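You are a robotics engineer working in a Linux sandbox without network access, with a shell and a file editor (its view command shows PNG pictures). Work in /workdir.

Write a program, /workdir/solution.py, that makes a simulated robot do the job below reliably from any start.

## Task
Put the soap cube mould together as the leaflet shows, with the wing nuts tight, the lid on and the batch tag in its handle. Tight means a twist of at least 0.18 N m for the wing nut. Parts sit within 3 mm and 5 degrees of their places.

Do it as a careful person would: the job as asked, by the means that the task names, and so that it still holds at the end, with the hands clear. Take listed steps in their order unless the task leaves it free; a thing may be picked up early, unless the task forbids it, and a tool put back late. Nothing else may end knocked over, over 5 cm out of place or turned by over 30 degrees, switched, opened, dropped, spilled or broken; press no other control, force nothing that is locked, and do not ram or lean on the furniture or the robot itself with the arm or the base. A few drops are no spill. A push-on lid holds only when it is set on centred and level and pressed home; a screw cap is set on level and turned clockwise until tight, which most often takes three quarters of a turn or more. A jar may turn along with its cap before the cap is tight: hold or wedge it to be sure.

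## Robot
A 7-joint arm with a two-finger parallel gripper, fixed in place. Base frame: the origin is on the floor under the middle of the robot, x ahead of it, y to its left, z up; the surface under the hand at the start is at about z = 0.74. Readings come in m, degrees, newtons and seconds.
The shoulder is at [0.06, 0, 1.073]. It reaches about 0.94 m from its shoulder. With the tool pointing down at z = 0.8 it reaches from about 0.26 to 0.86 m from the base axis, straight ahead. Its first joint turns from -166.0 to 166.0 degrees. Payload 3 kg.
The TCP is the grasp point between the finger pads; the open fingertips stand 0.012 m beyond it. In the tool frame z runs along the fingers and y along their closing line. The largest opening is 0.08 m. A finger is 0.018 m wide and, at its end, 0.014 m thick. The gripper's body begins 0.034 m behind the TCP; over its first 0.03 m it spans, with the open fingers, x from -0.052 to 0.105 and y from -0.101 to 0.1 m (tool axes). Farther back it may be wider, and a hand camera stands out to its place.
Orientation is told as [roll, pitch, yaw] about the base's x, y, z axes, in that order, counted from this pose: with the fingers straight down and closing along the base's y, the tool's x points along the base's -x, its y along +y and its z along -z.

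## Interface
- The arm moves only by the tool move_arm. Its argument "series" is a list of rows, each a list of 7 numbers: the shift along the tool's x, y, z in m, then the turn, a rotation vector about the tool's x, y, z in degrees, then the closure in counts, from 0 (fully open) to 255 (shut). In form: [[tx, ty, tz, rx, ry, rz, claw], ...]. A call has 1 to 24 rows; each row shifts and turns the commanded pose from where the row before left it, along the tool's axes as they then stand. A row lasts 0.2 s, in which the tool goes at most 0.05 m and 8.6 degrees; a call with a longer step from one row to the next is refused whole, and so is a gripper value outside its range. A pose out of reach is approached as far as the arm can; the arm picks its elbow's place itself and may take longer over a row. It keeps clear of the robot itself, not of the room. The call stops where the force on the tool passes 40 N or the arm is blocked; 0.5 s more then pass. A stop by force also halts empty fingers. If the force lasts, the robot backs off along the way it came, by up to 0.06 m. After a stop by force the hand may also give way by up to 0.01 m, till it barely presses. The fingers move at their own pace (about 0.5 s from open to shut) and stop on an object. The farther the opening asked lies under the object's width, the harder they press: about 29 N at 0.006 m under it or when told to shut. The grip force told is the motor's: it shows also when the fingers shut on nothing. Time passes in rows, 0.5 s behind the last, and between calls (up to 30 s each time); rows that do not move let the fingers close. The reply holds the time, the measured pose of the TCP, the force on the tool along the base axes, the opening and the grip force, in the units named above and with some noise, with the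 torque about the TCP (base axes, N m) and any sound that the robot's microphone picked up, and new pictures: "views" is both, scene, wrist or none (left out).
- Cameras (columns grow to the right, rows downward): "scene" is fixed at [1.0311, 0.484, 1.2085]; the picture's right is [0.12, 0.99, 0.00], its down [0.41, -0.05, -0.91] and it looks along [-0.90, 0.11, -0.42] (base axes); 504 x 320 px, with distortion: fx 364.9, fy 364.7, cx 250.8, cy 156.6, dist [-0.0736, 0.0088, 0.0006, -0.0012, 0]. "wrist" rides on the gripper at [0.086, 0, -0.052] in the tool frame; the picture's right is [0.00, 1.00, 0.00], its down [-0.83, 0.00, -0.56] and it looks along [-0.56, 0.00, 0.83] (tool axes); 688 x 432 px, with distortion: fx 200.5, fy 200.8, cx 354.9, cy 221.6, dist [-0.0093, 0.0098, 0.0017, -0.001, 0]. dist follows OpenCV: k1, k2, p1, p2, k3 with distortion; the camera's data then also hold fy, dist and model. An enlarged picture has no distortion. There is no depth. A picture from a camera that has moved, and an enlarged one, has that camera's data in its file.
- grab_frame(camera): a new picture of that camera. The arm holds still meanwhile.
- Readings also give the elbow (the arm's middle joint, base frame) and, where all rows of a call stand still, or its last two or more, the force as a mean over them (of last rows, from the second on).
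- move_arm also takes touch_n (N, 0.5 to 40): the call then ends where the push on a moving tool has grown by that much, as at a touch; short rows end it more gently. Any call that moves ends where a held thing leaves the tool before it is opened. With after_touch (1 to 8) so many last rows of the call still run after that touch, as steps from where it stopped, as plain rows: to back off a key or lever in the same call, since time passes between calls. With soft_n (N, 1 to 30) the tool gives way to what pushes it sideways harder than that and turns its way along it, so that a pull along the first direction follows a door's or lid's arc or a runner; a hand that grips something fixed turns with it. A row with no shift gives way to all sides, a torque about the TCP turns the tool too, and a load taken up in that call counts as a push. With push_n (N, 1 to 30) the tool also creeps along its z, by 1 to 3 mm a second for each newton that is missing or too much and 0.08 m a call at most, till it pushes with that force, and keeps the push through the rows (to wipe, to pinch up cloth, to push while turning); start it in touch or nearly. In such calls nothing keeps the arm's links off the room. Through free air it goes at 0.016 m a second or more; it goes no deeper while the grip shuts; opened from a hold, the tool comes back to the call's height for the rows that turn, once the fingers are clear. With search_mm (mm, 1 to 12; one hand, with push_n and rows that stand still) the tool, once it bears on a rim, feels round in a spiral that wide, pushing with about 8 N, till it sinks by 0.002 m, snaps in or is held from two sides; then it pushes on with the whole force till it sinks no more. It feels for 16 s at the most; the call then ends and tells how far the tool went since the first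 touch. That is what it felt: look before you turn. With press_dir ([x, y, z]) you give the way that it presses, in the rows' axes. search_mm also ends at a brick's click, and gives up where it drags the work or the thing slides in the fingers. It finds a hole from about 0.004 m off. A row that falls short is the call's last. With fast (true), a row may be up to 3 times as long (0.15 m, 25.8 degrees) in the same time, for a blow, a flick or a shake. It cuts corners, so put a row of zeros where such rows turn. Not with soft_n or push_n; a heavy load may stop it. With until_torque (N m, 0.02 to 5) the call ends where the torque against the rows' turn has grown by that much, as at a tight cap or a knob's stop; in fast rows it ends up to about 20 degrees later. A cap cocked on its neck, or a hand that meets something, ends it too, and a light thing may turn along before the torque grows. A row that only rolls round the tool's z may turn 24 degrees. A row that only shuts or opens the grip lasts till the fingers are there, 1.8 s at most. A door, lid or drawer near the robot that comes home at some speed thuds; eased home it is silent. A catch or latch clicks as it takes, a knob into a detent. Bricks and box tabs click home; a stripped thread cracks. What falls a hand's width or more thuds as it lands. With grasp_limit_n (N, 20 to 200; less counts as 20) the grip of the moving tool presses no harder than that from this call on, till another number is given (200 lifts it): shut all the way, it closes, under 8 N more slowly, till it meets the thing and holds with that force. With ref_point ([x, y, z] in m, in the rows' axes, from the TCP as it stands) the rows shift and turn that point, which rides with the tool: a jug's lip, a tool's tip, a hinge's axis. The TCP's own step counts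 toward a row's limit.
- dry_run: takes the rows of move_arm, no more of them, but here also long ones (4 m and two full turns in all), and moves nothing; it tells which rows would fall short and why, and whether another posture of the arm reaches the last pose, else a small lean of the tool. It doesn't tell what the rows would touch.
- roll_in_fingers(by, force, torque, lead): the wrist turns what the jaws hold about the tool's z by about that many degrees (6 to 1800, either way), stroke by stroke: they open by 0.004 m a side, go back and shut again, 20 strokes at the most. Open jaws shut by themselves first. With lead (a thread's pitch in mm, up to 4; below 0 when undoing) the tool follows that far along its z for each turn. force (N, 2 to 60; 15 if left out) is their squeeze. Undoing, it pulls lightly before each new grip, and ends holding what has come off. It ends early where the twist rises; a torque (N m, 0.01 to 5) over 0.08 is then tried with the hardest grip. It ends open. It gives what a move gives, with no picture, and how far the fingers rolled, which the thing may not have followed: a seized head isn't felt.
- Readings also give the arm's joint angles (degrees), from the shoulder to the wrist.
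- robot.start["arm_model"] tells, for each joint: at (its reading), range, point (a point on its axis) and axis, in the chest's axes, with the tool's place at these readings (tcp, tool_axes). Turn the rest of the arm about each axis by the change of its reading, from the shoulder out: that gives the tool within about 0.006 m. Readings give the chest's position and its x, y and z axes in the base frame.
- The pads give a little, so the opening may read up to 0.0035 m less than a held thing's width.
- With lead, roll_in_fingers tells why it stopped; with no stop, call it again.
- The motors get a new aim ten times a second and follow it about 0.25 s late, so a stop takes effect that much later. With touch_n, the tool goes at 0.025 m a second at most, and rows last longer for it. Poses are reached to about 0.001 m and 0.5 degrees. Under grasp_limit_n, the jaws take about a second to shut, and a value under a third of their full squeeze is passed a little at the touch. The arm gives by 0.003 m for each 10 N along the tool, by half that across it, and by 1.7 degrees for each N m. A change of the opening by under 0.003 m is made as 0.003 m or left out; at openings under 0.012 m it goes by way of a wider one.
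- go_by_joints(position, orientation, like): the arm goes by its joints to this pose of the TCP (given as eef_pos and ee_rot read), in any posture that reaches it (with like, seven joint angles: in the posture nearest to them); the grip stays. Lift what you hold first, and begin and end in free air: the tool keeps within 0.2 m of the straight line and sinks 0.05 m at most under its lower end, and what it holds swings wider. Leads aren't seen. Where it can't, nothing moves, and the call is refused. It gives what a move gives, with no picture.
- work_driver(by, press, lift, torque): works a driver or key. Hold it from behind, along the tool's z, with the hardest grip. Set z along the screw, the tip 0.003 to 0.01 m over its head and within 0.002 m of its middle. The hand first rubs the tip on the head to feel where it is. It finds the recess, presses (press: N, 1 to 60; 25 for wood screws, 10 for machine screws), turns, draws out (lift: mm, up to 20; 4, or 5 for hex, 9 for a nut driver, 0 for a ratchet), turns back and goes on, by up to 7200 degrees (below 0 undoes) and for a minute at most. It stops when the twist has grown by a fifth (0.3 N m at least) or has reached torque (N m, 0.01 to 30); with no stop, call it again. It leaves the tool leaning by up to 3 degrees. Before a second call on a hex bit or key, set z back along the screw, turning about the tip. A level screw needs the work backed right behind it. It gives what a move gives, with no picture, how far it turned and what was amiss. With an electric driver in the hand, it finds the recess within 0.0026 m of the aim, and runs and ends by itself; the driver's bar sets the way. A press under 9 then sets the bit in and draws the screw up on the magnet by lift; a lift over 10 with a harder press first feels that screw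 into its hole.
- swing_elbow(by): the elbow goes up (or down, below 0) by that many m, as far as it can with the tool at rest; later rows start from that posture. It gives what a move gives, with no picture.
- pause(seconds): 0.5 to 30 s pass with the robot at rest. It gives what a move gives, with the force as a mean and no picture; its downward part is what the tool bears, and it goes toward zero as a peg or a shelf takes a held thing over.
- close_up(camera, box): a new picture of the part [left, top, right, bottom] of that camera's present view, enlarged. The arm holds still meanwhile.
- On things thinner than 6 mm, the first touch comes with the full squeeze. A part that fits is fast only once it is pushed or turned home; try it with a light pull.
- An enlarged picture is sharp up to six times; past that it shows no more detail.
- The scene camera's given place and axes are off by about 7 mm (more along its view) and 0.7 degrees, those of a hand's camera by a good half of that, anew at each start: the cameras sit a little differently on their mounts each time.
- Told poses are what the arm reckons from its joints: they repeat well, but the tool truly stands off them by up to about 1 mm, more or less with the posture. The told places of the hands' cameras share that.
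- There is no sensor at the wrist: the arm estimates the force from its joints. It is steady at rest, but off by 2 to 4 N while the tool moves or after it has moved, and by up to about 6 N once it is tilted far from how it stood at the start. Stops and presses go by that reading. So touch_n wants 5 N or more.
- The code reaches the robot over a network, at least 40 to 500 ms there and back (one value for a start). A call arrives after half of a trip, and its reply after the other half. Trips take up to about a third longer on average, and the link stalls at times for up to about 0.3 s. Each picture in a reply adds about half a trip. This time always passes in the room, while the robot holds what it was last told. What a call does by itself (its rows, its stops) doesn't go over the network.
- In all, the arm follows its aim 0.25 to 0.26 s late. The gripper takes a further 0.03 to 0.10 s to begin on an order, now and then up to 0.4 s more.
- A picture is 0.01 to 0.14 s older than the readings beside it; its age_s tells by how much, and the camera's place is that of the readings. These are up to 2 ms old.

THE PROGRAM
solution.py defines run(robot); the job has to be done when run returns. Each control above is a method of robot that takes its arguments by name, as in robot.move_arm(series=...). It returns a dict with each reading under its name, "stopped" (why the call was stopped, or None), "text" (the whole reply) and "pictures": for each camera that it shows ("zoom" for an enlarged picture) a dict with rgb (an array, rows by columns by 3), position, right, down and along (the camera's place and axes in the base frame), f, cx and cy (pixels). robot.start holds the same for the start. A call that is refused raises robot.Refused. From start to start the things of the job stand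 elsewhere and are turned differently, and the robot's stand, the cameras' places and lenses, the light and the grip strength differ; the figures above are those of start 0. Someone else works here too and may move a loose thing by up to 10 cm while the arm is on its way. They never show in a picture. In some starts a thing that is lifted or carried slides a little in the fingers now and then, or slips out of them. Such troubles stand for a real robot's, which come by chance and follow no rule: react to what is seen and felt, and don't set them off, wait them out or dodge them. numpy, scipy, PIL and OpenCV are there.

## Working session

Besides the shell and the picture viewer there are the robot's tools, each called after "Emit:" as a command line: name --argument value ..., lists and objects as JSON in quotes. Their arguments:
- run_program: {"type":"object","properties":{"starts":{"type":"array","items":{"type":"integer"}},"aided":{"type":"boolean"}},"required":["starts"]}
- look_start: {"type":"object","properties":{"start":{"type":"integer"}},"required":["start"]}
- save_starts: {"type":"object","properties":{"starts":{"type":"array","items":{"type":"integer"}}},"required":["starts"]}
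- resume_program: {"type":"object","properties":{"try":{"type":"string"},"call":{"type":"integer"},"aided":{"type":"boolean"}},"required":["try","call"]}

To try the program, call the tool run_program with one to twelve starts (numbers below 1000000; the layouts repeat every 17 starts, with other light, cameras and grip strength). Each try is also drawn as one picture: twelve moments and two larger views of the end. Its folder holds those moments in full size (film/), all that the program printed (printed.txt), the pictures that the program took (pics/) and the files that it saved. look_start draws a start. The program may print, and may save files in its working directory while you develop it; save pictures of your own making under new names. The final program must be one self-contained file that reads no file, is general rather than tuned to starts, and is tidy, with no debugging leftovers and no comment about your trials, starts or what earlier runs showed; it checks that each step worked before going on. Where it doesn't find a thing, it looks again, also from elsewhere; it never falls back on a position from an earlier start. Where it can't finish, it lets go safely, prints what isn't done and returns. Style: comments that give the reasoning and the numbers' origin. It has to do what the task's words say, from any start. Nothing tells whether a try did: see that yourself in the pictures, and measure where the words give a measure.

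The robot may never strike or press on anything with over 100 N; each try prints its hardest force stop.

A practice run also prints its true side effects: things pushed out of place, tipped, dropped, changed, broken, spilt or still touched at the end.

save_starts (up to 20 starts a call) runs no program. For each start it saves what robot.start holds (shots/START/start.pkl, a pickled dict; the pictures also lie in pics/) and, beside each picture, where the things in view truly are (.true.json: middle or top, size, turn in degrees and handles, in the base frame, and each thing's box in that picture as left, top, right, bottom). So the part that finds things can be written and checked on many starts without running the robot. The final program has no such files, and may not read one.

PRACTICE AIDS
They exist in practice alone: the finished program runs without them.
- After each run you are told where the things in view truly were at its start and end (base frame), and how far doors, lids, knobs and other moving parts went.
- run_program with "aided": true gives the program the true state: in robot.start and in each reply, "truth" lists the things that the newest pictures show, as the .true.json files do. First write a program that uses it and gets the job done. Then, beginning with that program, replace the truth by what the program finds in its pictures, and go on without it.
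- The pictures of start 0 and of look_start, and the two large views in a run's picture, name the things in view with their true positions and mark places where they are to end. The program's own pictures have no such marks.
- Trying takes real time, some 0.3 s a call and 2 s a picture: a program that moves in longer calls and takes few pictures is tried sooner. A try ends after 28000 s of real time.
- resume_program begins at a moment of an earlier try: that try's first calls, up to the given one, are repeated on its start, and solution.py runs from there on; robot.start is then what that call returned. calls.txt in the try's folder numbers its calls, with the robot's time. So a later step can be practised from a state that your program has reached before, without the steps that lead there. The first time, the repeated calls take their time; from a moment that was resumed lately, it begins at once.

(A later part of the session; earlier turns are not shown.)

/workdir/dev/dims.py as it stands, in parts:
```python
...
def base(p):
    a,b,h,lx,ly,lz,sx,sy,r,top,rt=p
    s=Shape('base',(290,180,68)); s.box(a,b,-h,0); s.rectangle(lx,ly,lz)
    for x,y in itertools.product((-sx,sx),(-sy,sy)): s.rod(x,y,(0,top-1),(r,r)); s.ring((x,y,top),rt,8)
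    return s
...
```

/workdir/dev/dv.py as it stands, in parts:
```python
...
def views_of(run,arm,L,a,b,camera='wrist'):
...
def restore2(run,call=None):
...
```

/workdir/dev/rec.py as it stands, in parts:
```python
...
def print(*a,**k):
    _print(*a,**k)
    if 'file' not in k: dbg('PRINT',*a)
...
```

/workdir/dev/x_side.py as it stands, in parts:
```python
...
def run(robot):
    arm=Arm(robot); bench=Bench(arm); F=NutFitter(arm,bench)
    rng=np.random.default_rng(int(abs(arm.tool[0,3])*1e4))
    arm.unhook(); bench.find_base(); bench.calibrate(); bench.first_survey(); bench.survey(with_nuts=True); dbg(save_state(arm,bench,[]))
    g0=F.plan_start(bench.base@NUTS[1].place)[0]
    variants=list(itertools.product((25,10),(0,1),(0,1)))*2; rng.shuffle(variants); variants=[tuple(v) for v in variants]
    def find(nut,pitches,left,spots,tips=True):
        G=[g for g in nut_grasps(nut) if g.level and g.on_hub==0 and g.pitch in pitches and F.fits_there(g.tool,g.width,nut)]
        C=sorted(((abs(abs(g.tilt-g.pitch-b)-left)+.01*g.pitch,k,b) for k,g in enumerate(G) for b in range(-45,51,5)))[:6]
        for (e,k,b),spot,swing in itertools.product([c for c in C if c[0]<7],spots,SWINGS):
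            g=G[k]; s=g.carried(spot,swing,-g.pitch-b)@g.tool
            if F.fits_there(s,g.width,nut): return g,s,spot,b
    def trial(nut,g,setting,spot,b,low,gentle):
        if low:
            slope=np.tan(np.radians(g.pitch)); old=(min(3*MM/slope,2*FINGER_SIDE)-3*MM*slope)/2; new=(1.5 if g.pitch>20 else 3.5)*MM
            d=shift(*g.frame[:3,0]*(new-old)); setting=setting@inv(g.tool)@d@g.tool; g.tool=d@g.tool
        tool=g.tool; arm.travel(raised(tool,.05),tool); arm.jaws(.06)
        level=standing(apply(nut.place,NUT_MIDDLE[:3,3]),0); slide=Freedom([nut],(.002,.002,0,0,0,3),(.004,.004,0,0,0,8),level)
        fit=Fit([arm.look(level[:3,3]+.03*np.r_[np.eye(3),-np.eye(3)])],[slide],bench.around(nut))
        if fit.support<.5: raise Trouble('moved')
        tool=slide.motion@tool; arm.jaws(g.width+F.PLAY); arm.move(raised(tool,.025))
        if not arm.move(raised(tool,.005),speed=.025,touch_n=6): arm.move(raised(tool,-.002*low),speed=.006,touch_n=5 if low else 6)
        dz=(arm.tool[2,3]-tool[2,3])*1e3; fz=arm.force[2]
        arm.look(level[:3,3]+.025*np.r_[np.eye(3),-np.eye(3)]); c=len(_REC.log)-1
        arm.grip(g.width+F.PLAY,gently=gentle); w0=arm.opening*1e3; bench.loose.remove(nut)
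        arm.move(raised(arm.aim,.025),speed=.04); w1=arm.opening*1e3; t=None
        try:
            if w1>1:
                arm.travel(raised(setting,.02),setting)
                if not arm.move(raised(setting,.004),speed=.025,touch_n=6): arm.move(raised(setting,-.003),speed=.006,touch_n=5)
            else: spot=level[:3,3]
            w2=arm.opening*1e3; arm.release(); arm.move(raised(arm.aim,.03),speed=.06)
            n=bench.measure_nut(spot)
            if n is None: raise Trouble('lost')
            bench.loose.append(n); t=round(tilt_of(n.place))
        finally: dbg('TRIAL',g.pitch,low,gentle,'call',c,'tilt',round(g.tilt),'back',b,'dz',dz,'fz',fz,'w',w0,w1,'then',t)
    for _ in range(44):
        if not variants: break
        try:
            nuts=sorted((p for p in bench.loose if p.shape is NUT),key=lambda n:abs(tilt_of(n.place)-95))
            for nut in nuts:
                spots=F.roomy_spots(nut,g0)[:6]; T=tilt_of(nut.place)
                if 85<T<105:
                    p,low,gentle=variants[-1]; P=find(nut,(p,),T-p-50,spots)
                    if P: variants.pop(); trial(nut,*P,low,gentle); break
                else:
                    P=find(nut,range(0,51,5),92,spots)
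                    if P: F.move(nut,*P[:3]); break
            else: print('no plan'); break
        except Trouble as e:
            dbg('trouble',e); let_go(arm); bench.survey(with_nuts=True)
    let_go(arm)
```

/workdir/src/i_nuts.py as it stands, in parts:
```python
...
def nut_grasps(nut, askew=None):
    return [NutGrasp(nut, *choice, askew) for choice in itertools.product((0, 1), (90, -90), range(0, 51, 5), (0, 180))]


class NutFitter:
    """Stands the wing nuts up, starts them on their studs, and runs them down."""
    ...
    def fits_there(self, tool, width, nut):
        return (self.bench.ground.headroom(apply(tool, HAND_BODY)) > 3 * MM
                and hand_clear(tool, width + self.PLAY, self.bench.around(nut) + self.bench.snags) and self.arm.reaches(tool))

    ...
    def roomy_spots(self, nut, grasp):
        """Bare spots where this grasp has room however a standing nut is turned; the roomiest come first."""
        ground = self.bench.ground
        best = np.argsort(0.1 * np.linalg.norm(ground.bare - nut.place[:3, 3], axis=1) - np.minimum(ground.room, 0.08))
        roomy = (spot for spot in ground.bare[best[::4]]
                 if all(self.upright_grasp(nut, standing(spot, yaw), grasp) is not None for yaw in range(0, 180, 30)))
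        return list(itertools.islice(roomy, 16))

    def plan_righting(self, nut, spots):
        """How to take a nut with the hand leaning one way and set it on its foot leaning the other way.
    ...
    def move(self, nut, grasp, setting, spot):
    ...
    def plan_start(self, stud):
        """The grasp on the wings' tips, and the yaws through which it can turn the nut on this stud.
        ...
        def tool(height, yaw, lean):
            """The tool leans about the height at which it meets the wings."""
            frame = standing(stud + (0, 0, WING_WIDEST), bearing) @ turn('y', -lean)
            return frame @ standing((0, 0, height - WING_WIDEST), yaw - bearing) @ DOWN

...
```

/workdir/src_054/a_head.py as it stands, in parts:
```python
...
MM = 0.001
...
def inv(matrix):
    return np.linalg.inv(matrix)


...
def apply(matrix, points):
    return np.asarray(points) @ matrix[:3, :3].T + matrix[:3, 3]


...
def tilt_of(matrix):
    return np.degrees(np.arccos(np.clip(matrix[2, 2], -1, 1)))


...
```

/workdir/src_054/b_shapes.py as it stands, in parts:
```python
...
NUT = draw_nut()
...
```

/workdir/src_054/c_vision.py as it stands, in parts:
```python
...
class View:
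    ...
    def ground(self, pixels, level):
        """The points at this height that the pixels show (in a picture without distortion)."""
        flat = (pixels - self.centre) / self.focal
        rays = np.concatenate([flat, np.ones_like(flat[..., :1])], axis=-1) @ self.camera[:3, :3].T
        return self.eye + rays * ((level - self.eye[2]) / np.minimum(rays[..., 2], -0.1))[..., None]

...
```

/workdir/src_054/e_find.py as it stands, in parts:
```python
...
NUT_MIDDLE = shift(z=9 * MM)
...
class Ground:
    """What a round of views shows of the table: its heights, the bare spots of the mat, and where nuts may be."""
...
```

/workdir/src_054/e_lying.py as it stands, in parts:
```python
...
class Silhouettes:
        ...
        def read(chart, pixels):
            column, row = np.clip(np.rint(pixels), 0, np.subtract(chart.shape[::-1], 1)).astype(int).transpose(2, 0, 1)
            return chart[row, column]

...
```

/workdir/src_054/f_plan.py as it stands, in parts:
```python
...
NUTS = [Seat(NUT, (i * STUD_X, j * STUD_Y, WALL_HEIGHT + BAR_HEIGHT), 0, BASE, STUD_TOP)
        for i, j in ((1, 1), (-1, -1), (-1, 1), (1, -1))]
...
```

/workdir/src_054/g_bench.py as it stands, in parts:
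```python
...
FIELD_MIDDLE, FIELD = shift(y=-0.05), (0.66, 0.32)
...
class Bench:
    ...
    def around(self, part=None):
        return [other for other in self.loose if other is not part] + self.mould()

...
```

```bash
cd /workdir && sed -n 90,140p dev/dv.py; cat runs/055_start0/dbg.txt | tail -15; cat dev/t51.py; python3 dev/t51.py 054
```

```text
    for n,p in s['loose']:
        sh=SHN[n]; foot=raised(p,floor[2,3]-p[2,3])
        if sh in RACKS: bench.fixtures.append(Part(RACKS[sh],foot))
        elif sh is BAR: bench.fixtures+=[Part(BAR_REST,foot@shift(x)) for x in (-.04,.04)]
def restore2(run,call=None):
    "with the saved fixtures; call = last state at or before it"
    S=pickle.load(open(rundir(run)+'/states.pkl','rb')); k=max(c for c in S if call is None or c<=call); arm,bench,L=restore(run,k); s=pickle.loads(S[k])
    for p,f in zip(bench.loose,s['fallen']): p.fallen=f
    for n,size,p in s['fixtures']:
        sh=TABLE_SLAB if n=='table' else BAR_REST if n=='rest' else next(r for r in RACKS.values() if abs(r.size[0]-size[0])<.001) if n=='rack' else draw_plain(n,size/MM,25)
        bench.fixtures.append(Part(sh,p))
    bench.table=bench.fixtures[1]
    return arm,bench,L
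[3|0] base [151.9  651.98 769.  ] 0.0 [164.67 666.27 764.63] 0.05 0.92
[22|12]   mount [ 0.16  2.38 -4.03 -0.29 -0.16  0.02] base [165.58 669.4  769.42] tilt 0.09 rms 0.41 1.03
[23|14] room camera [  1.23 -19.79   6.78  -0.14   0.37   0.83] 0.87 [158.65 175.04 175.25]
[38|15]   mat [-428. -178.] [426. 156.] -0.0 table edge [-1.48  0.06] 1.0
[38|33] survey 5 views, missing ['wing nut']
[56|51] spots [ 206. -192.] [ 246. -172.] [ 288. -200.] [ 132. -248.] [410.  50.]
[63|75]   nut [371.03 479.65 750.43] tilt 0.71 xtilt 0.69 yaw 87.57 low 750.33 0.75
[71|99]   nut [411.08 498.54 750.37] tilt 0.53 xtilt -0.45 yaw 101.43 low 750.3 0.73
[79|123]   nut [452.03 468.49 750.35] tilt 0.47 xtilt -0.44 yaw -13.52 low 750.28 0.76
[87|147]   nut [295.5  425.24 749.25] tilt 95.32 xtilt 18.1 yaw 6.26 low 740.9 0.8
[87|147] survey 6 views, missing []
[87|147] PRINT no plan
[88|147] PRINT real s 388 cpu 95
# openings after each nut grip and lift, by kind of grasp
import pickle,glob,re,sys,collections
K=collections.defaultdict(list)
for b in sys.argv[1:]:
  for d in sorted(glob.glob(f'/workdir/runs/{b}*')):
    L=pickle.load(open(d+'/rec.pkl','rb')); kind='upright'; T=open(d+'/dbg.txt').read().split('\n')
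    for j,l in enumerate(T):
        m=re.search(r'(right|shift) nut ([\d.]+) tilt (-?[\d.]+) leans (\d+) (\S+)',l)
        if m: kind=f'{m[1]} w{round(float(m[2])/5)*5} t{round(float(m[3])/10)*10} p{m[4]}'
        elif '===== nut' in l or 'PRINT' in l: kind='upright'
        if '  at nut' in l:
            c=int(re.match(r'\[(\d+)',l)[1]); w=[L[c+k][2]['gripper_width']*1e3 for k in (1,2)]
            nxt=next((x for x in T[j+1:] if re.search('set down|in hand|PRINT',x)),''); c2=int(re.match(r'\[(\d+)',nxt)[1]) if nxt else c+2
            w.append(min(L[i][2].get('gripper_width',1) for i in range(c+1,c2+1))*1e3)
            K[kind].append('ok' if w[0]-w[2]<2 and w[0]>10 else f'{d.split("start")[1]}:'+'/'.join(f'{x:.0f}' for x in w)); kind='upright'
for k,v in sorted(K.items()): print(k,len(v),[x for x in v if x!='ok'])
right w15 t-40 p0 1 []
right w15 t0 p0 6 []
right w15 t0 p10 1 []
right w15 t20 p5 1 []
right w15 t40 p0 1 []
right w15 t70 p0 1 []
right w30 t-40 p0 1 []
right w30 t0 p0 1 []
right w30 t10 p5 1 []
right w30 t100 p25 6 ['101:2/2/2', '102:0/0/0', '107:0/0/0']
right w30 t100 p30 1 []
right w30 t90 p20 2 []
right w35 t-120 p0 6 []
right w35 t0 p20 1 []
right w35 t0 p5 1 []
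shift w20 t-30 p40 1 ['97:3/3/2']
upright 49 ['100:32/32/0']
```

```bash
cd /workdir && python3 dev/t51.py 043 051 054 | grep -E "t(80|90|100|-90|-100) " ; grep -n "class Ground" -A48 src/e_find.py; grep -n "def draw_nut" -A22 src/b_shapes.py; grep -n "NUT_HULL\|NUT_MIDDLE\|FINGER_" src/b_shapes.py src/e_find.py
```

```text
right w30 t100 p20 2 ['90:30/30/14']
right w30 t100 p25 12 ['68:30/30/14', '93:19/0/0', '101:2/2/2', '102:0/0/0', '107:0/0/0']
right w30 t100 p30 1 []
right w30 t90 p20 3 []
shift w30 t-100 p0 1 []
140:class Ground:
141-    """What a round of views shows of the table: its heights, the bare spots of the mat, and where nuts may be."""
142-
143-    def __init__(self, views, floor, half_size, white, known):
144-        chart = LevelMap(views, floor, half_size)
145-        mat, table = (chart.likeness(tone, white, 0.07) for tone in (MAT, TABLE_TOP))
146-        ground = np.maximum(mat, table)
147-        # What isn't the colour of the ground there is taken for a rack, except along the blurred rims.
148-        off_table, off_mat = chart.outside(ground), chart.outside(mat)
149-        covered = (ndimage.median_filter(np.where(off_mat < -0.008, mat, ground), 5) < 0.3) & (off_table < -0.008)
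150-        heights = np.select([off_table > 0.003, covered, off_mat > 0.003], [-1, RACK_HEIGHT, -MAT_THICKNESS])
151-        self.chart, self.heights = chart, ndimage.maximum_filter(heights, 7)
152-        # A bare spot has 20 mm of mat all round; its room is how far the nearest higher thing is.
153-        bare, room = (ndimage.distance_transform_edt(level)[::8, ::8] * chart.PITCH for level in (self.heights == 0, self.heights <= 0))
154-        self.bare, self.room = chart.points[::8, ::8][bare > 0.02], room[bare > 0.02]
155-        # A nut is a small grey patch with mat or table all round it, rather than part of a large thing.
156-        ring = np.array([turn('z', angle)[:3, 0] * 0.026 for angle in range(0, 360, 10)])
157-        score = ndimage.gaussian_filter(chart.likeness(STEEL, white, 0.07), 5 * MM / chart.PITCH)
158-        score *= chart.mean_over(ground, ring, 1.0) ** 2 * np.where(ndimage.grey_opening(heights, 30) > 0, 0.3, 1)
159-        self.spots = []
160-        while score.max() > 0.06:
161-            spot = chart.points[np.unravel_index(np.argmax(score), score.shape)]
162-            hidden = any(view.hidden(spot[None], np.concatenate([view.hand, *map(Part.solids, known)]))
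163-                         for view in nearest_views(views, pose(spot), 1))
164-            if not hidden and not any(part.stands_over(spot, 0.004) for part in known):
165-                self.spots.append(spot)
166-            score[np.linalg.norm(chart.points - spot, axis=-1) < 0.018] = 0
167-
168-    def headroom(self, points):
169-        """How far the points stay over the ground, at the least."""
170-        cells = np.rint(apply(inv(self.chart.corner), points)[:, 1::-1] / self.chart.PITCH).astype(int)
171-        return np.min(points[:, 2] - self.chart.corner[2, 3] - self.heights[tuple(np.clip(cells, 0, np.subtract(self.heights.shape, 1)).T)])
172-
173-
174-def nut_turns(pitch):
175-    """All the ways that a nut may lie, about `pitch` degrees apart."""
176-    for tilt in np.linspace(0, 180, round(180 / pitch) + 1):
177-        for side in np.linspace(0, 360, max(1, round(360 / pitch * np.sin(np.radians(tilt)))), endpoint=False):
178-            for spin in np.arange(0, 180, pitch):
179-                yield turn('z', side) @ turn('y', tilt) @ turn('z', spin)
180-
181-
182-def fit_nut(views, spot, levels, others):
183-    """A nut near this spot, however it lies, with its lowest point at one of these levels.
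184-
185-    Every way of lying gets votes from the edges in the views; the best few are then fitted.
186-    """
187-    slides = np.array(list(itertools.product(*[np.linspace(-0.012, 0.012, 15)] * 2, np.array(levels) - levels[0])))
188-    charts = [(view, view.edge_chart(view.per_mm(spot), 0.5), np.rint(view.project(spot + slides) - view.project(spot)).astype(int))
196:def draw_nut():
197-    shape = Shape('wing nut', (33, 17, 19), piece=3.0)
198-    shape.rod(0, 0, (0, HUB_HEIGHT), (8.3, 7.5))
199-    for z, radius in ((0, 8.3), (HUB_HEIGHT, 7.5)):
200-        shape.ring((0, 0, z), radius, 16)
201-        shape.ring((0, 0, z), 4.25)
202-    wing = ((6.7, HUB_HEIGHT), (10.6, 19.0), (14.4, 19.0), (16.5, 14.4), (13.8, 6.2), (8.0, 3.2))
203-    for side in (-1, 1):
204-        shape.solid([(side * x, y, z) for x, z in wing for y in (-1.7, 1.7)])
205-        for (x0, z0), (x1, z1) in zip(wing, wing[1:]):
206-            shape.line((side * x1, -1.7, z1), (side * x1, 1.7, z1))
207-            for y in (-1.7, 1.7):
208-                shape.line((side * x0, y, z0), (side * x1, y, z1))
209-    return shape
210-
211-
212-def draw_wrist():
213-    """All the room that the wrist may take, in the tool's frame: it is 120 mm thick and stands 88 mm off to any side."""
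214-    shape = Shape('wrist', (0, 0, 0))
215-    shape.rod(0, 0, (-210, -147), (160, 112))
216-    shape.ring((0, 0, -147), 112, 24)
217-    return shape
218-
src/b_shapes.py:239:FINGER_END, FINGER_SIDE = 12.3 * MM, 9.3 * MM  # from the TCP
src/b_shapes.py:240:FINGER_CORNERS = ((-FINGER_SIDE, 0, FINGER_END), (FINGER_SIDE, 0, FINGER_END))
src/e_find.py:120:NUT_MIDDLE = shift(z=9 * MM)
src/e_find.py:121:NUT_HULL = NUT.points[ConvexHull(NUT.points).vertices]
src/e_find.py:192:        place = shift(*(spot - apply(way, NUT_MIDDLE[:3, 3]))) @ way
src/e_find.py:193:        place = raised(place, levels[0] - apply(place, NUT_HULL)[:, 2].min())
src/e_find.py:211:        fit = Fit(views, [Freedom([Part(NUT, place)], (0.002, 0.002, 0.002, 8, 8, 8), pivot=place @ NUT_MIDDLE)], others)
```

```bash
cd /workdir && cat > dev/t52.py <<'EOF'
exec(open('/workdir/dev/dv.py').read())
run='055_start0'
arm,bench,L=restore2(run)
V=[v for v in views_of(run,arm,L,39,56)]
bench.ground=Ground(V,bench.mat@FIELD_MIDDLE,FIELD,bench.white,bench.around())
F=NutFitter(arm,bench); g0=F.plan_start(bench.base@NUTS[1].place)[0]
for nut in [p for p in bench.loose if p.shape is NUT]:
    spots=F.roomy_spots(nut,g0)
    G=[g for g in nut_grasps(nut) if g.level and g.on_hub==0 and F.fits_there(g.tool,g.width,nut)]
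    print(round(tilt_of(nut.place)),len(bench.ground.bare),len(spots),[(round(g.tilt),g.pitch) for g in G][:40], bench.ground.room.max())
    print([apply(inv(bench.base),s)[:2].round(3) for s in spots])
    print(F.plan_righting(nut,spots) is not None)
EOF
python3 dev/t52.py
```

```text
1 40 3 [(0, 0), (0, 0), (0, 5), (0, 5), (0, 10), (0, 10), (0, 15), (0, 15), (0, 20), (0, 20), (0, 25), (0, 25), (0, 35), (0, 0), (0, 0), (0, 5), (0, 5), (0, 10), (0, 10), (0, 15), (0, 15), (0, 20), (0, 20), (0, 25), (0, 30), (0, 35)] 0.048166378315169185
[array([ 0.14, -0.18]), array([ 0.16, -0.19]), array([ 0.12, -0.18])]
  right nut 32.99757702981809 tilt -0.16062239856270288 leans 0 0 swing 0 [305.47 491.32 749.42]
True
1 40 3 [(0, 5), (0, 5), (0, 10), (0, 15), (0, 20), (0, 25)] 0.048166378315169185
[array([ 0.14, -0.18]), array([ 0.16, -0.19]), array([ 0.16, -0.21])]
  right nut 32.99899633457398 tilt 0.27807701804297685 leans 5 -5 swing 0 [305.47 491.32 749.42]
True
0 40 2 [(0, 0), (0, 5), (0, 10), (0, 15), (0, 0), (0, 5), (0, 10), (0, 15), (0, 20), (0, 25)] 0.048166378315169185
[array([ 0.14, -0.18]), array([ 0.16, -0.19])]
  right nut 32.999007536702315 tilt -0.1600956585662429 leans 0 0 swing 0 [305.47 491.32 749.42]
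True
95 40 2 [(-95, 0), (-95, 5), (-95, 10), (-95, 15), (-95, 20), (-95, 25), (95, 0), (95, 5), (95, 10), (95, 15), (95, 20), (95, 25)] 0.048166378315169185
[array([ 0.14, -0.18]), array([ 0.16, -0.18])]
  right nut 31.56769789024294 tilt 95.32718661236134 leans 20 35 swing -150 [321.47 491.31 749.42]
True
```

```bash
cd /workdir && python3 - <<'EOF'
s=open('dev/x_side.py').read()
s=s.replace("variants=list(itertools.product((25,10),(0,1),(0,1)))*2","variants=list(itertools.product((25,15),(0,1),(0,1)))*2")
s=s.replace("new=(1.5 if g.pitch>20 else 3.5)*MM","new=(1.8 if g.pitch>20 else 3.0)*MM")
old=s[s.index("            for nut in nuts:\n"):s.index("            else: print('no plan')")]
new='''            for nut in nuts:
                T=tilt_of(nut.place)
                if 85<T<105:
                    p,low,gentle=variants[-1]
                    G=[g for g in nut_grasps(nut) if g.level and g.on_hub==0 and g.pitch==p and g.tilt>0 and F.fits_there(g.tool,g.width,nut)]
                    if G: variants.pop(); trial(nut,G[0],G[0].tool.copy(),apply(nut.place,NUT_MIDDLE[:3,3]),-p,low,gentle); break
                elif T>105:
                    P=F.plan_righting(nut,F.roomy_spots(nut,g0))
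                    if P: F.move(nut,*P); break
'''
s=s.replace(old,new)
open('dev/x_side.py','w').write(s)
EOF
python3 dev/build.py dev/x_side.py 2>&1 | tail -3; cat dev/build.py | head -40
```

```text
"""build.py [extra.py] [--embed name=file.pkl] : dev build (with recorder); build.py --final : clean build"""
import sys,glob,re,base64,zlib,pickle
src=''.join(open(f).read() for f in sorted(glob.glob('/workdir/src/*.py')))
if '--final' in sys.argv:
    out=[l for l in src.split('\n') if not l.strip().startswith('dbg(')]
    src='\n'.join(out).rstrip('\n')+'\n'
else:
    src+='\nimport base64 as _b64, zlib as _zl\nEMB={}\n'
    for f in sys.argv[1:]:
        if '=' in f:
            n,p=f.split('=')
            if ':' in p: p,k=p.split(':'); raw=pickle.load(open(p,'rb'))[int(k)]
            else: raw=open(p,'rb').read()
            src+=f"EMB[{n!r}]=_zl.decompress(_b64.b64decode({base64.b64encode(zlib.compress(raw)).decode()!r}))\n"
        else: src+='\n'+open(f).read()
    src+=open('/workdir/dev/rec.py').read()
compile(src,'solution.py','exec'); open('/workdir/solution.py','w').write(src)
```

```bash
cd /workdir && for d in runs/055*; do echo $d $(grep "  nut " $d/dbg.txt | sed -E 's/.*\] tilt ([0-9]+).*/\1/' | tr '\n' ' '); done
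```

```text
runs/055_start0 0 0 0 95
runs/055_start11 0 0 0 0
runs/055_start15 0 0 0 0
runs/055_start3 123 0 94 0 0
runs/055_start4 0 1 1 0
runs/055_start5 95 122 0 0 0
runs/055_start8 0 0 0 123
runs/055_start9 4 0 123 0 95
```

Emit:
run_program --starts '[0,3,5,9]'

```text
start 0: the program ran to its end; ended at 636 s after 326 calls; force stops 0; side effects: none; picture: runs/056_start0/film.png
truly, at the start (base frame, m): cube mould base middle [0.165, 0.67, 0.793], turned 0.0 degrees; long mould wall middle [-0.115, 0.565, 0.774], turned 0.0 degrees; short mould wall middle [0.52, 0.605, 0.774], turned -90.0 degrees; long divider middle [0.46, 0.75, 0.771], turned 0.0 degrees; clamp bar middle [0.165, 0.535, 0.762], turned 90.0 degrees; long mould wall middle [-0.115, 0.51, 0.774], turned 180.0 degrees; short mould wall middle [0.565, 0.605, 0.774], turned 90.0 degrees; long divider middle [0.46, 0.708, 0.771], turned 0.0 degrees; clamp bar middle [0.165, 0.473, 0.762], turned 90.0 degrees; short divider middle [0.35, 0.605, 0.771], turned 90.0 degrees; short divider middle [0.391, 0.605, 0.771], turned 90.0 degrees; short divider middle [0.432, 0.605, 0.771], turned 90.0 degrees; short divider middle [0.473, 0.605, 0.771], turned 90.0 degrees; mould lid middle [-0.167, 0.719, 0.767], turned 18.0 degrees; batch tag middle [0.535, 0.49, 0.774], turned 0.0 degrees; wing nut middle [0.452, 0.469, 0.758], turned 166.0 degrees
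truly, at the end (base frame, m): cube mould base middle [0.164, 0.672, 0.793], turned 0.0 degrees; long mould wall middle [-0.115, 0.566, 0.774], turned 0.0 degrees; short mould wall middle [0.52, 0.608, 0.774], turned -90.0 degrees; long divider middle [0.459, 0.756, 0.771], turned 0.0 degrees; clamp bar middle [0.165, 0.537, 0.762], turned 90.0 degrees; long mould wall middle [-0.115, 0.511, 0.774], turned -180.0 degrees; short mould wall middle [0.565, 0.608, 0.774], turned 90.0 degrees; long divider middle [0.459, 0.714, 0.771], turned 0.0 degrees; clamp bar middle [0.165, 0.475, 0.762], turned 90.0 degrees; short divider middle [0.35, 0.608, 0.771], turned 90.0 degrees; short divider middle [0.391, 0.608, 0.771], turned 90.0 degrees; short divider middle [0.432, 0.608, 0.771], turned 90.0 degrees; short divider middle [0.473, 0.608, 0.771], turned 90.0 degrees; mould lid middle [-0.168, 0.72, 0.767], turned 18.0 degrees; batch tag middle [0.535, 0.497, 0.774], turned 0.0 degrees; wing nut middle [0.452, 0.472, 0.758], turned 166.0 degrees
no plan
real s 778 cpu 232

start 3: the program ran to its end; ended at 783 s after 365 calls; force stops 0; side effects: none; picture: runs/056_start3/film.png
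truly, at the start (base frame, m): cube mould base middle [0.116, 0.678, 0.793], turned -1.0 degrees; long mould wall middle [-0.166, 0.579, 0.774], turned -1.0 degrees; short mould wall middle [0.469, 0.605, 0.774], turned -91.0 degrees; long divider middle [0.413, 0.752, 0.771], turned -1.0 degrees; clamp bar middle [0.113, 0.543, 0.762], turned 89.0 degrees; long mould wall middle [-0.21, 0.469, 0.774], turned 171.0 degrees; short mould wall middle [0.515, 0.604, 0.774], turned 89.0 degrees; long divider middle [0.412, 0.71, 0.771], turned -1.0 degrees; clamp bar middle [0.112, 0.481, 0.762], turned 89.0 degrees; short divider middle [0.299, 0.609, 0.771], turned 89.0 degrees; short divider middle [0.34, 0.608, 0.771], turned 89.0 degrees; short divider middle [0.381, 0.607, 0.771], turned 89.0 degrees; short divider middle [0.422, 0.606, 0.771], turned 89.0 degrees; mould lid middle [-0.188, 0.718, 0.767], turned -179.0 degrees; batch tag middle [0.482, 0.49, 0.774], turned -1.0 degrees; wing nut middle [0.247, 0.5, 0.758], turned 89.0 degrees
truly, at the end (base frame, m): cube mould base middle [0.116, 0.678, 0.793], turned -1.0 degrees; long mould wall middle [-0.166, 0.579, 0.774], turned -1.0 degrees; short mould wall middle [0.469, 0.605, 0.774], turned -91.0 degrees; long divider middle [0.413, 0.752, 0.771], turned -1.0 degrees; clamp bar middle [0.113, 0.543, 0.762], turned 89.0 degrees; long mould wall middle [-0.21, 0.469, 0.774], turned 171.0 degrees; short mould wall middle [0.515, 0.604, 0.774], turned 89.0 degrees; long divider middle [0.412, 0.71, 0.771], turned -1.0 degrees; clamp bar middle [0.112, 0.481, 0.762], turned 89.0 degrees; short divider middle [0.299, 0.609, 0.771], turned 89.0 degrees; short divider middle [0.34, 0.608, 0.771], turned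 89.0 degrees; short divider middle [0.381, 0.607, 0.771], turned 89.0 degrees; short divider middle [0.422, 0.606, 0.771], turned 89.0 degrees; mould lid middle [-0.188, 0.718, 0.767], turned -179.0 degrees; batch tag middle [0.482, 0.49, 0.774], turned -1.0 degrees; wing nut middle [0.247, 0.5, 0.758], turned 89.0 degrees
no plan
real s 865 cpu 262

start 5: the program ran to its end; ended at 852 s after 410 calls; force stops 1, the hardest at 40 N; side effects: none; picture: runs/056_start5/film.png
truly, at the start (base frame, m): cube mould base middle [0.143, 0.619, 0.793], turned 1.0 degrees; long mould wall middle [-0.189, 0.524, 0.774], turned 0.0 degrees; short mould wall middle [0.498, 0.56, 0.774], turned -89.0 degrees; long divider middle [0.436, 0.704, 0.771], turned 1.0 degrees; clamp bar middle [0.145, 0.484, 0.762], turned 91.0 degrees; long mould wall middle [-0.135, 0.454, 0.774], turned -179.0 degrees; short mould wall middle [0.544, 0.561, 0.774], turned 91.0 degrees; long divider middle [0.437, 0.662, 0.771], turned 1.0 degrees; clamp bar middle [0.146, 0.422, 0.762], turned 91.0 degrees; short divider middle [0.329, 0.557, 0.771], turned 91.0 degrees; short divider middle [0.37, 0.558, 0.771], turned 91.0 degrees; short divider middle [0.411, 0.559, 0.771], turned 91.0 degrees; short divider middle [0.452, 0.559, 0.771], turned 91.0 degrees; mould lid middle [-0.143, 0.634, 0.767], turned 1.0 degrees; batch tag middle [0.516, 0.445, 0.774], turned 1.0 degrees; wing nut middle [0.438, 0.376, 0.747], turned 168.0 degrees
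truly, at the end (base frame, m): cube mould base middle [0.143, 0.619, 0.793], turned 1.0 degrees; long mould wall middle [-0.189, 0.524, 0.774], turned 0.0 degrees; short mould wall middle [0.498, 0.56, 0.774], turned -89.0 degrees; long divider middle [0.436, 0.704, 0.771], turned 1.0 degrees; clamp bar middle [0.145, 0.484, 0.762], turned 91.0 degrees; long mould wall middle [-0.135, 0.454, 0.774], turned -179.0 degrees; short mould wall middle [0.544, 0.561, 0.774], turned 91.0 degrees; long divider middle [0.437, 0.662, 0.771], turned 1.0 degrees; clamp bar middle [0.146, 0.422, 0.762], turned 91.0 degrees; short divider middle [0.329, 0.557, 0.771], turned 91.0 degrees; short divider middle [0.37, 0.558, 0.771], turned 91.0 degrees; short divider middle [0.411, 0.559, 0.771], turned 91.0 degrees; short divider middle [0.452, 0.559, 0.771], turned 91.0 degrees; mould lid middle [-0.143, 0.634, 0.767], turned 1.0 degrees; batch tag middle [0.516, 0.445, 0.774], turned 1.0 degrees; wing nut middle [0.322, 0.408, 0.756], turned 34.0 degrees
no plan
real s 957 cpu 288

start 9: the program ran to its end; ended at 285 s after 139 calls; force stops 0; side effects: none; picture: runs/056_start9/film.png
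truly, at the start (base frame, m): cube mould base middle [0.411, 0.601, 0.793], turned -45.0 degrees; long mould wall middle [0.139, 0.724, 0.774], turned -45.0 degrees; short mould wall middle [0.617, 0.304, 0.774], turned -135.0 degrees; long divider middle [0.677, 0.449, 0.771], turned -45.0 degrees; clamp bar middle [0.316, 0.505, 0.762], turned 45.0 degrees; long mould wall middle [0.1, 0.685, 0.774], turned 135.0 degrees; short mould wall middle [0.649, 0.272, 0.774], turned 45.0 degrees; long divider middle [0.647, 0.419, 0.771], turned -45.0 degrees; clamp bar middle [0.272, 0.461, 0.762], turned 45.0 degrees; short divider middle [0.496, 0.424, 0.771], turned 45.0 degrees; short divider middle [0.525, 0.395, 0.771], turned 45.0 degrees; short divider middle [0.554, 0.366, 0.771], turned 45.0 degrees; short divider middle [0.583, 0.337, 0.771], turned 45.0 degrees; mould lid middle [0.237, 0.827, 0.767], turned -47.0 degrees; batch tag middle [0.546, 0.212, 0.774], turned -45.0 degrees; wing nut middle [0.165, 0.527, 0.758], turned -106.0 degrees
truly, at the end (base frame, m): cube mould base middle [0.411, 0.601, 0.793], turned -45.0 degrees; long mould wall middle [0.139, 0.724, 0.774], turned -45.0 degrees; short mould wall middle [0.617, 0.304, 0.774], turned -135.0 degrees; long divider middle [0.677, 0.449, 0.771], turned -45.0 degrees; clamp bar middle [0.316, 0.505, 0.762], turned 45.0 degrees; long mould wall middle [0.1, 0.685, 0.774], turned 135.0 degrees; short mould wall middle [0.649, 0.272, 0.774], turned 45.0 degrees; long divider middle [0.647, 0.419, 0.771], turned -45.0 degrees; clamp bar middle [0.272, 0.461, 0.762], turned 45.0 degrees; short divider middle [0.496, 0.424, 0.771], turned 45.0 degrees; short divider middle [0.525, 0.395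, 0.771], turned 45.0 degrees; short divider middle [0.554, 0.366, 0.771], turned 45.0 degrees; short divider middle [0.583, 0.337, 0.771], turned 45.0 degrees; mould lid middle [0.237, 0.827, 0.767], turned -47.0 degrees; batch tag middle [0.546, 0.212, 0.774], turned -45.0 degrees; wing nut middle [0.165, 0.527, 0.758], turned -106.0 degrees
no plan
real s 392 cpu 111
```

```bash
cd /workdir; for d in runs/056*; do echo $d; grep -E "TRIAL|trouble|stopped: (?!a)" $d/dbg.txt | cut -c1-150; done; grep -E "stopped" runs/056_start5/dbg.txt | grep -v touch | cut -c1-200
```

```text
runs/056_start0
[114|172] TRIAL 25 1 1 call 97 tilt 95 back -25 dz -0.86 fz -0.5 w 30.9 30.9 then 95
[141|197] TRIAL 25 0 1 call 124 tilt 95 back -25 dz -0.04 fz -0.8 w 14.3 13.6 then 96
[168|222] TRIAL 25 1 0 call 151 tilt 96 back -25 dz 1.3 fz -0.4 w 9.9 9.9 then 96
[189|247] TRIAL 15 1 1 call 177 tilt 96 back -15 dz 8.3 fz 1.5 w 0.0 0.0 then 95
[210|272] TRIAL 15 0 1 call 198 tilt 95 back -15 dz 7.81 fz 0.6 w 0.0 0.0 then 96
[236|297] TRIAL 15 1 1 call 220 tilt 96 back -15 dz 7.12 fz 0.2 w 20.1 3.7 then 96
[257|322] TRIAL 15 0 0 call 245 tilt 96 back -15 dz 7.59 fz -1.2 w 0.0 0.0 then 96
[278|347] TRIAL 15 1 0 call 266 tilt 96 back -15 dz 8.01 fz 1.1 w 0.0 0.0 then None
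[278|347] trouble lost
runs/056_start3
[104|148] TRIAL 25 1 0 call 99 tilt 95 back -25 dz -0.43 fz 3.2 w 31.1 31.1 then None
[104|148] trouble the arm was stopped on its way: stopped in row 5: the held thing left the tool; the commanded pose is now the measured one
[180|287] TRIAL 25 1 1 call 163 tilt 96 back -25 dz -0.53 fz 4.2 w 30.8 30.8 then 96
[207|312] TRIAL 25 0 0 call 190 tilt 96 back -25 dz 0.16 fz -0.2 w 30.8 30.8 then 96
[234|337] TRIAL 15 0 1 call 217 tilt 96 back -15 dz 0.24 fz 1.7 w 30.8 30.8 then 96
[261|362] TRIAL 15 1 1 call 244 tilt 96 back -15 dz -0.58 fz 1.6 w 30.8 30.8 then 96
[288|387] TRIAL 15 0 1 call 271 tilt 96 back -15 dz 0.49 fz 1.2 w 14.0 14.0 then None
[288|387] trouble lost
runs/056_start5
[104|172] TRIAL 25 1 0 call 88 tilt 98 back -25 dz -1.54 fz 5.0 w 31.0 31.0 then 96
[129|197] TRIAL 25 1 1 call 113 tilt 96 back -25 dz -1.62 fz 2.1 w 31.0 31.0 then 96
[153|222] TRIAL 15 0 0 call 138 tilt 96 back -15 dz -0.13 fz 1.7 w 14.9 14.9 then 96
[179|247] TRIAL 25 0 1 call 162 tilt 96 back -25 dz 0.7 fz 1.7 w 14.9 14.9 then 123
[224|297] TRIAL 15 0 1 call 213 tilt 95 back -15 dz -0.44 fz 1.7 w 0.0 0.0 then 96
[249|322] TRIAL 15 1 0 call 233 tilt 96 back -15 dz -1.14 fz 0.9 w 30.7 30.7 then 96
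[274|347] TRIAL 25 1 0 call 258 tilt 96 back -25 dz -1.66 fz 1.9 w 31.0 31.0 then 96
[299|372] TRIAL 15 0 0 call 283 tilt 96 back -15 dz -0.55 fz 0.7 w 14.4 14.4 then None
[299|372] trouble lost
[386|536] TRIAL 25 0 0 call 371 tilt 97 back -25 dz 0.63 fz -1.6 w 16.8 14.4 then 124
runs/056_start9
[139|197] TRIAL 15 1 1 call 123 tilt 96 back -15 dz -1.31 fz 3.1 w 31.0 31.0 then 98
[95|148]    stopped: stopped in row 6: the force on the tool changed by as much as was aske [-1.2  0.1  1.6] [-0.09 -0.03 -0.02] 31.0
[139|198]    stopped: stopped in row 1: the force on the tool passed its limit at 40 N (the  [-1.9  1.2  6.1] [-0.04 -0.11 -0.08] 14.9
[144|198]    stopped: stopped in row 4: the force on the tool changed by as much as was aske [-1.8  0.7  1.5] [-0.15 -0.15 -0.16] 13.9
[169|223]    stopped: stopped in row 4: the force on the tool changed by as much as was aske [-0.3  0.9 -0.2] [-0.06  0.    0.02] 14.9
[195|248]    stopped: stopped in row 6: the force on the tool changed by as much as was aske [-0.2 -1.  -0.2] [-0.16 -0.12  0.06] 31.7
[240|298]    stopped: stopped in row 6: the force on the tool changed by as much as was aske [-0.7 -0.8  1.7] [0.03 0.07 0.14] 30.7
[265|323]    stopped: stopped in row 6: the force on the tool changed by as much as was aske [1.2 0.8 1.5] [-0.16  0.15  0.09] 31.0
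[290|348]    stopped: stopped in row 3: the force on the tool changed by as much as was aske [-0.3  0.4  0.7] [-0.17  0.07  0.05] 14.4
[353|487]    stopped: stopped in row 6: the force on the tool changed by as much as was aske [-1.1  1.   0.6] [-0.06  0.07 -0.17] 31.7
[377|512]    stopped: stopped in row 4: the force on the tool changed by as much as was aske [-1.  -0.5  0.8] [-0.21 -0.03  0.14] 14.4
[401|537]    stopped: stopped in row 6: the force on the tool changed by as much as was aske [-0.5 -1.6  1.7] [-0.09  0.07  0.07] 31.7grep: warning: ? at start of expression
grep: warning: ? at start of expression
grep: warning: ? at start of expression
grep: warning: ? at start of expression
```

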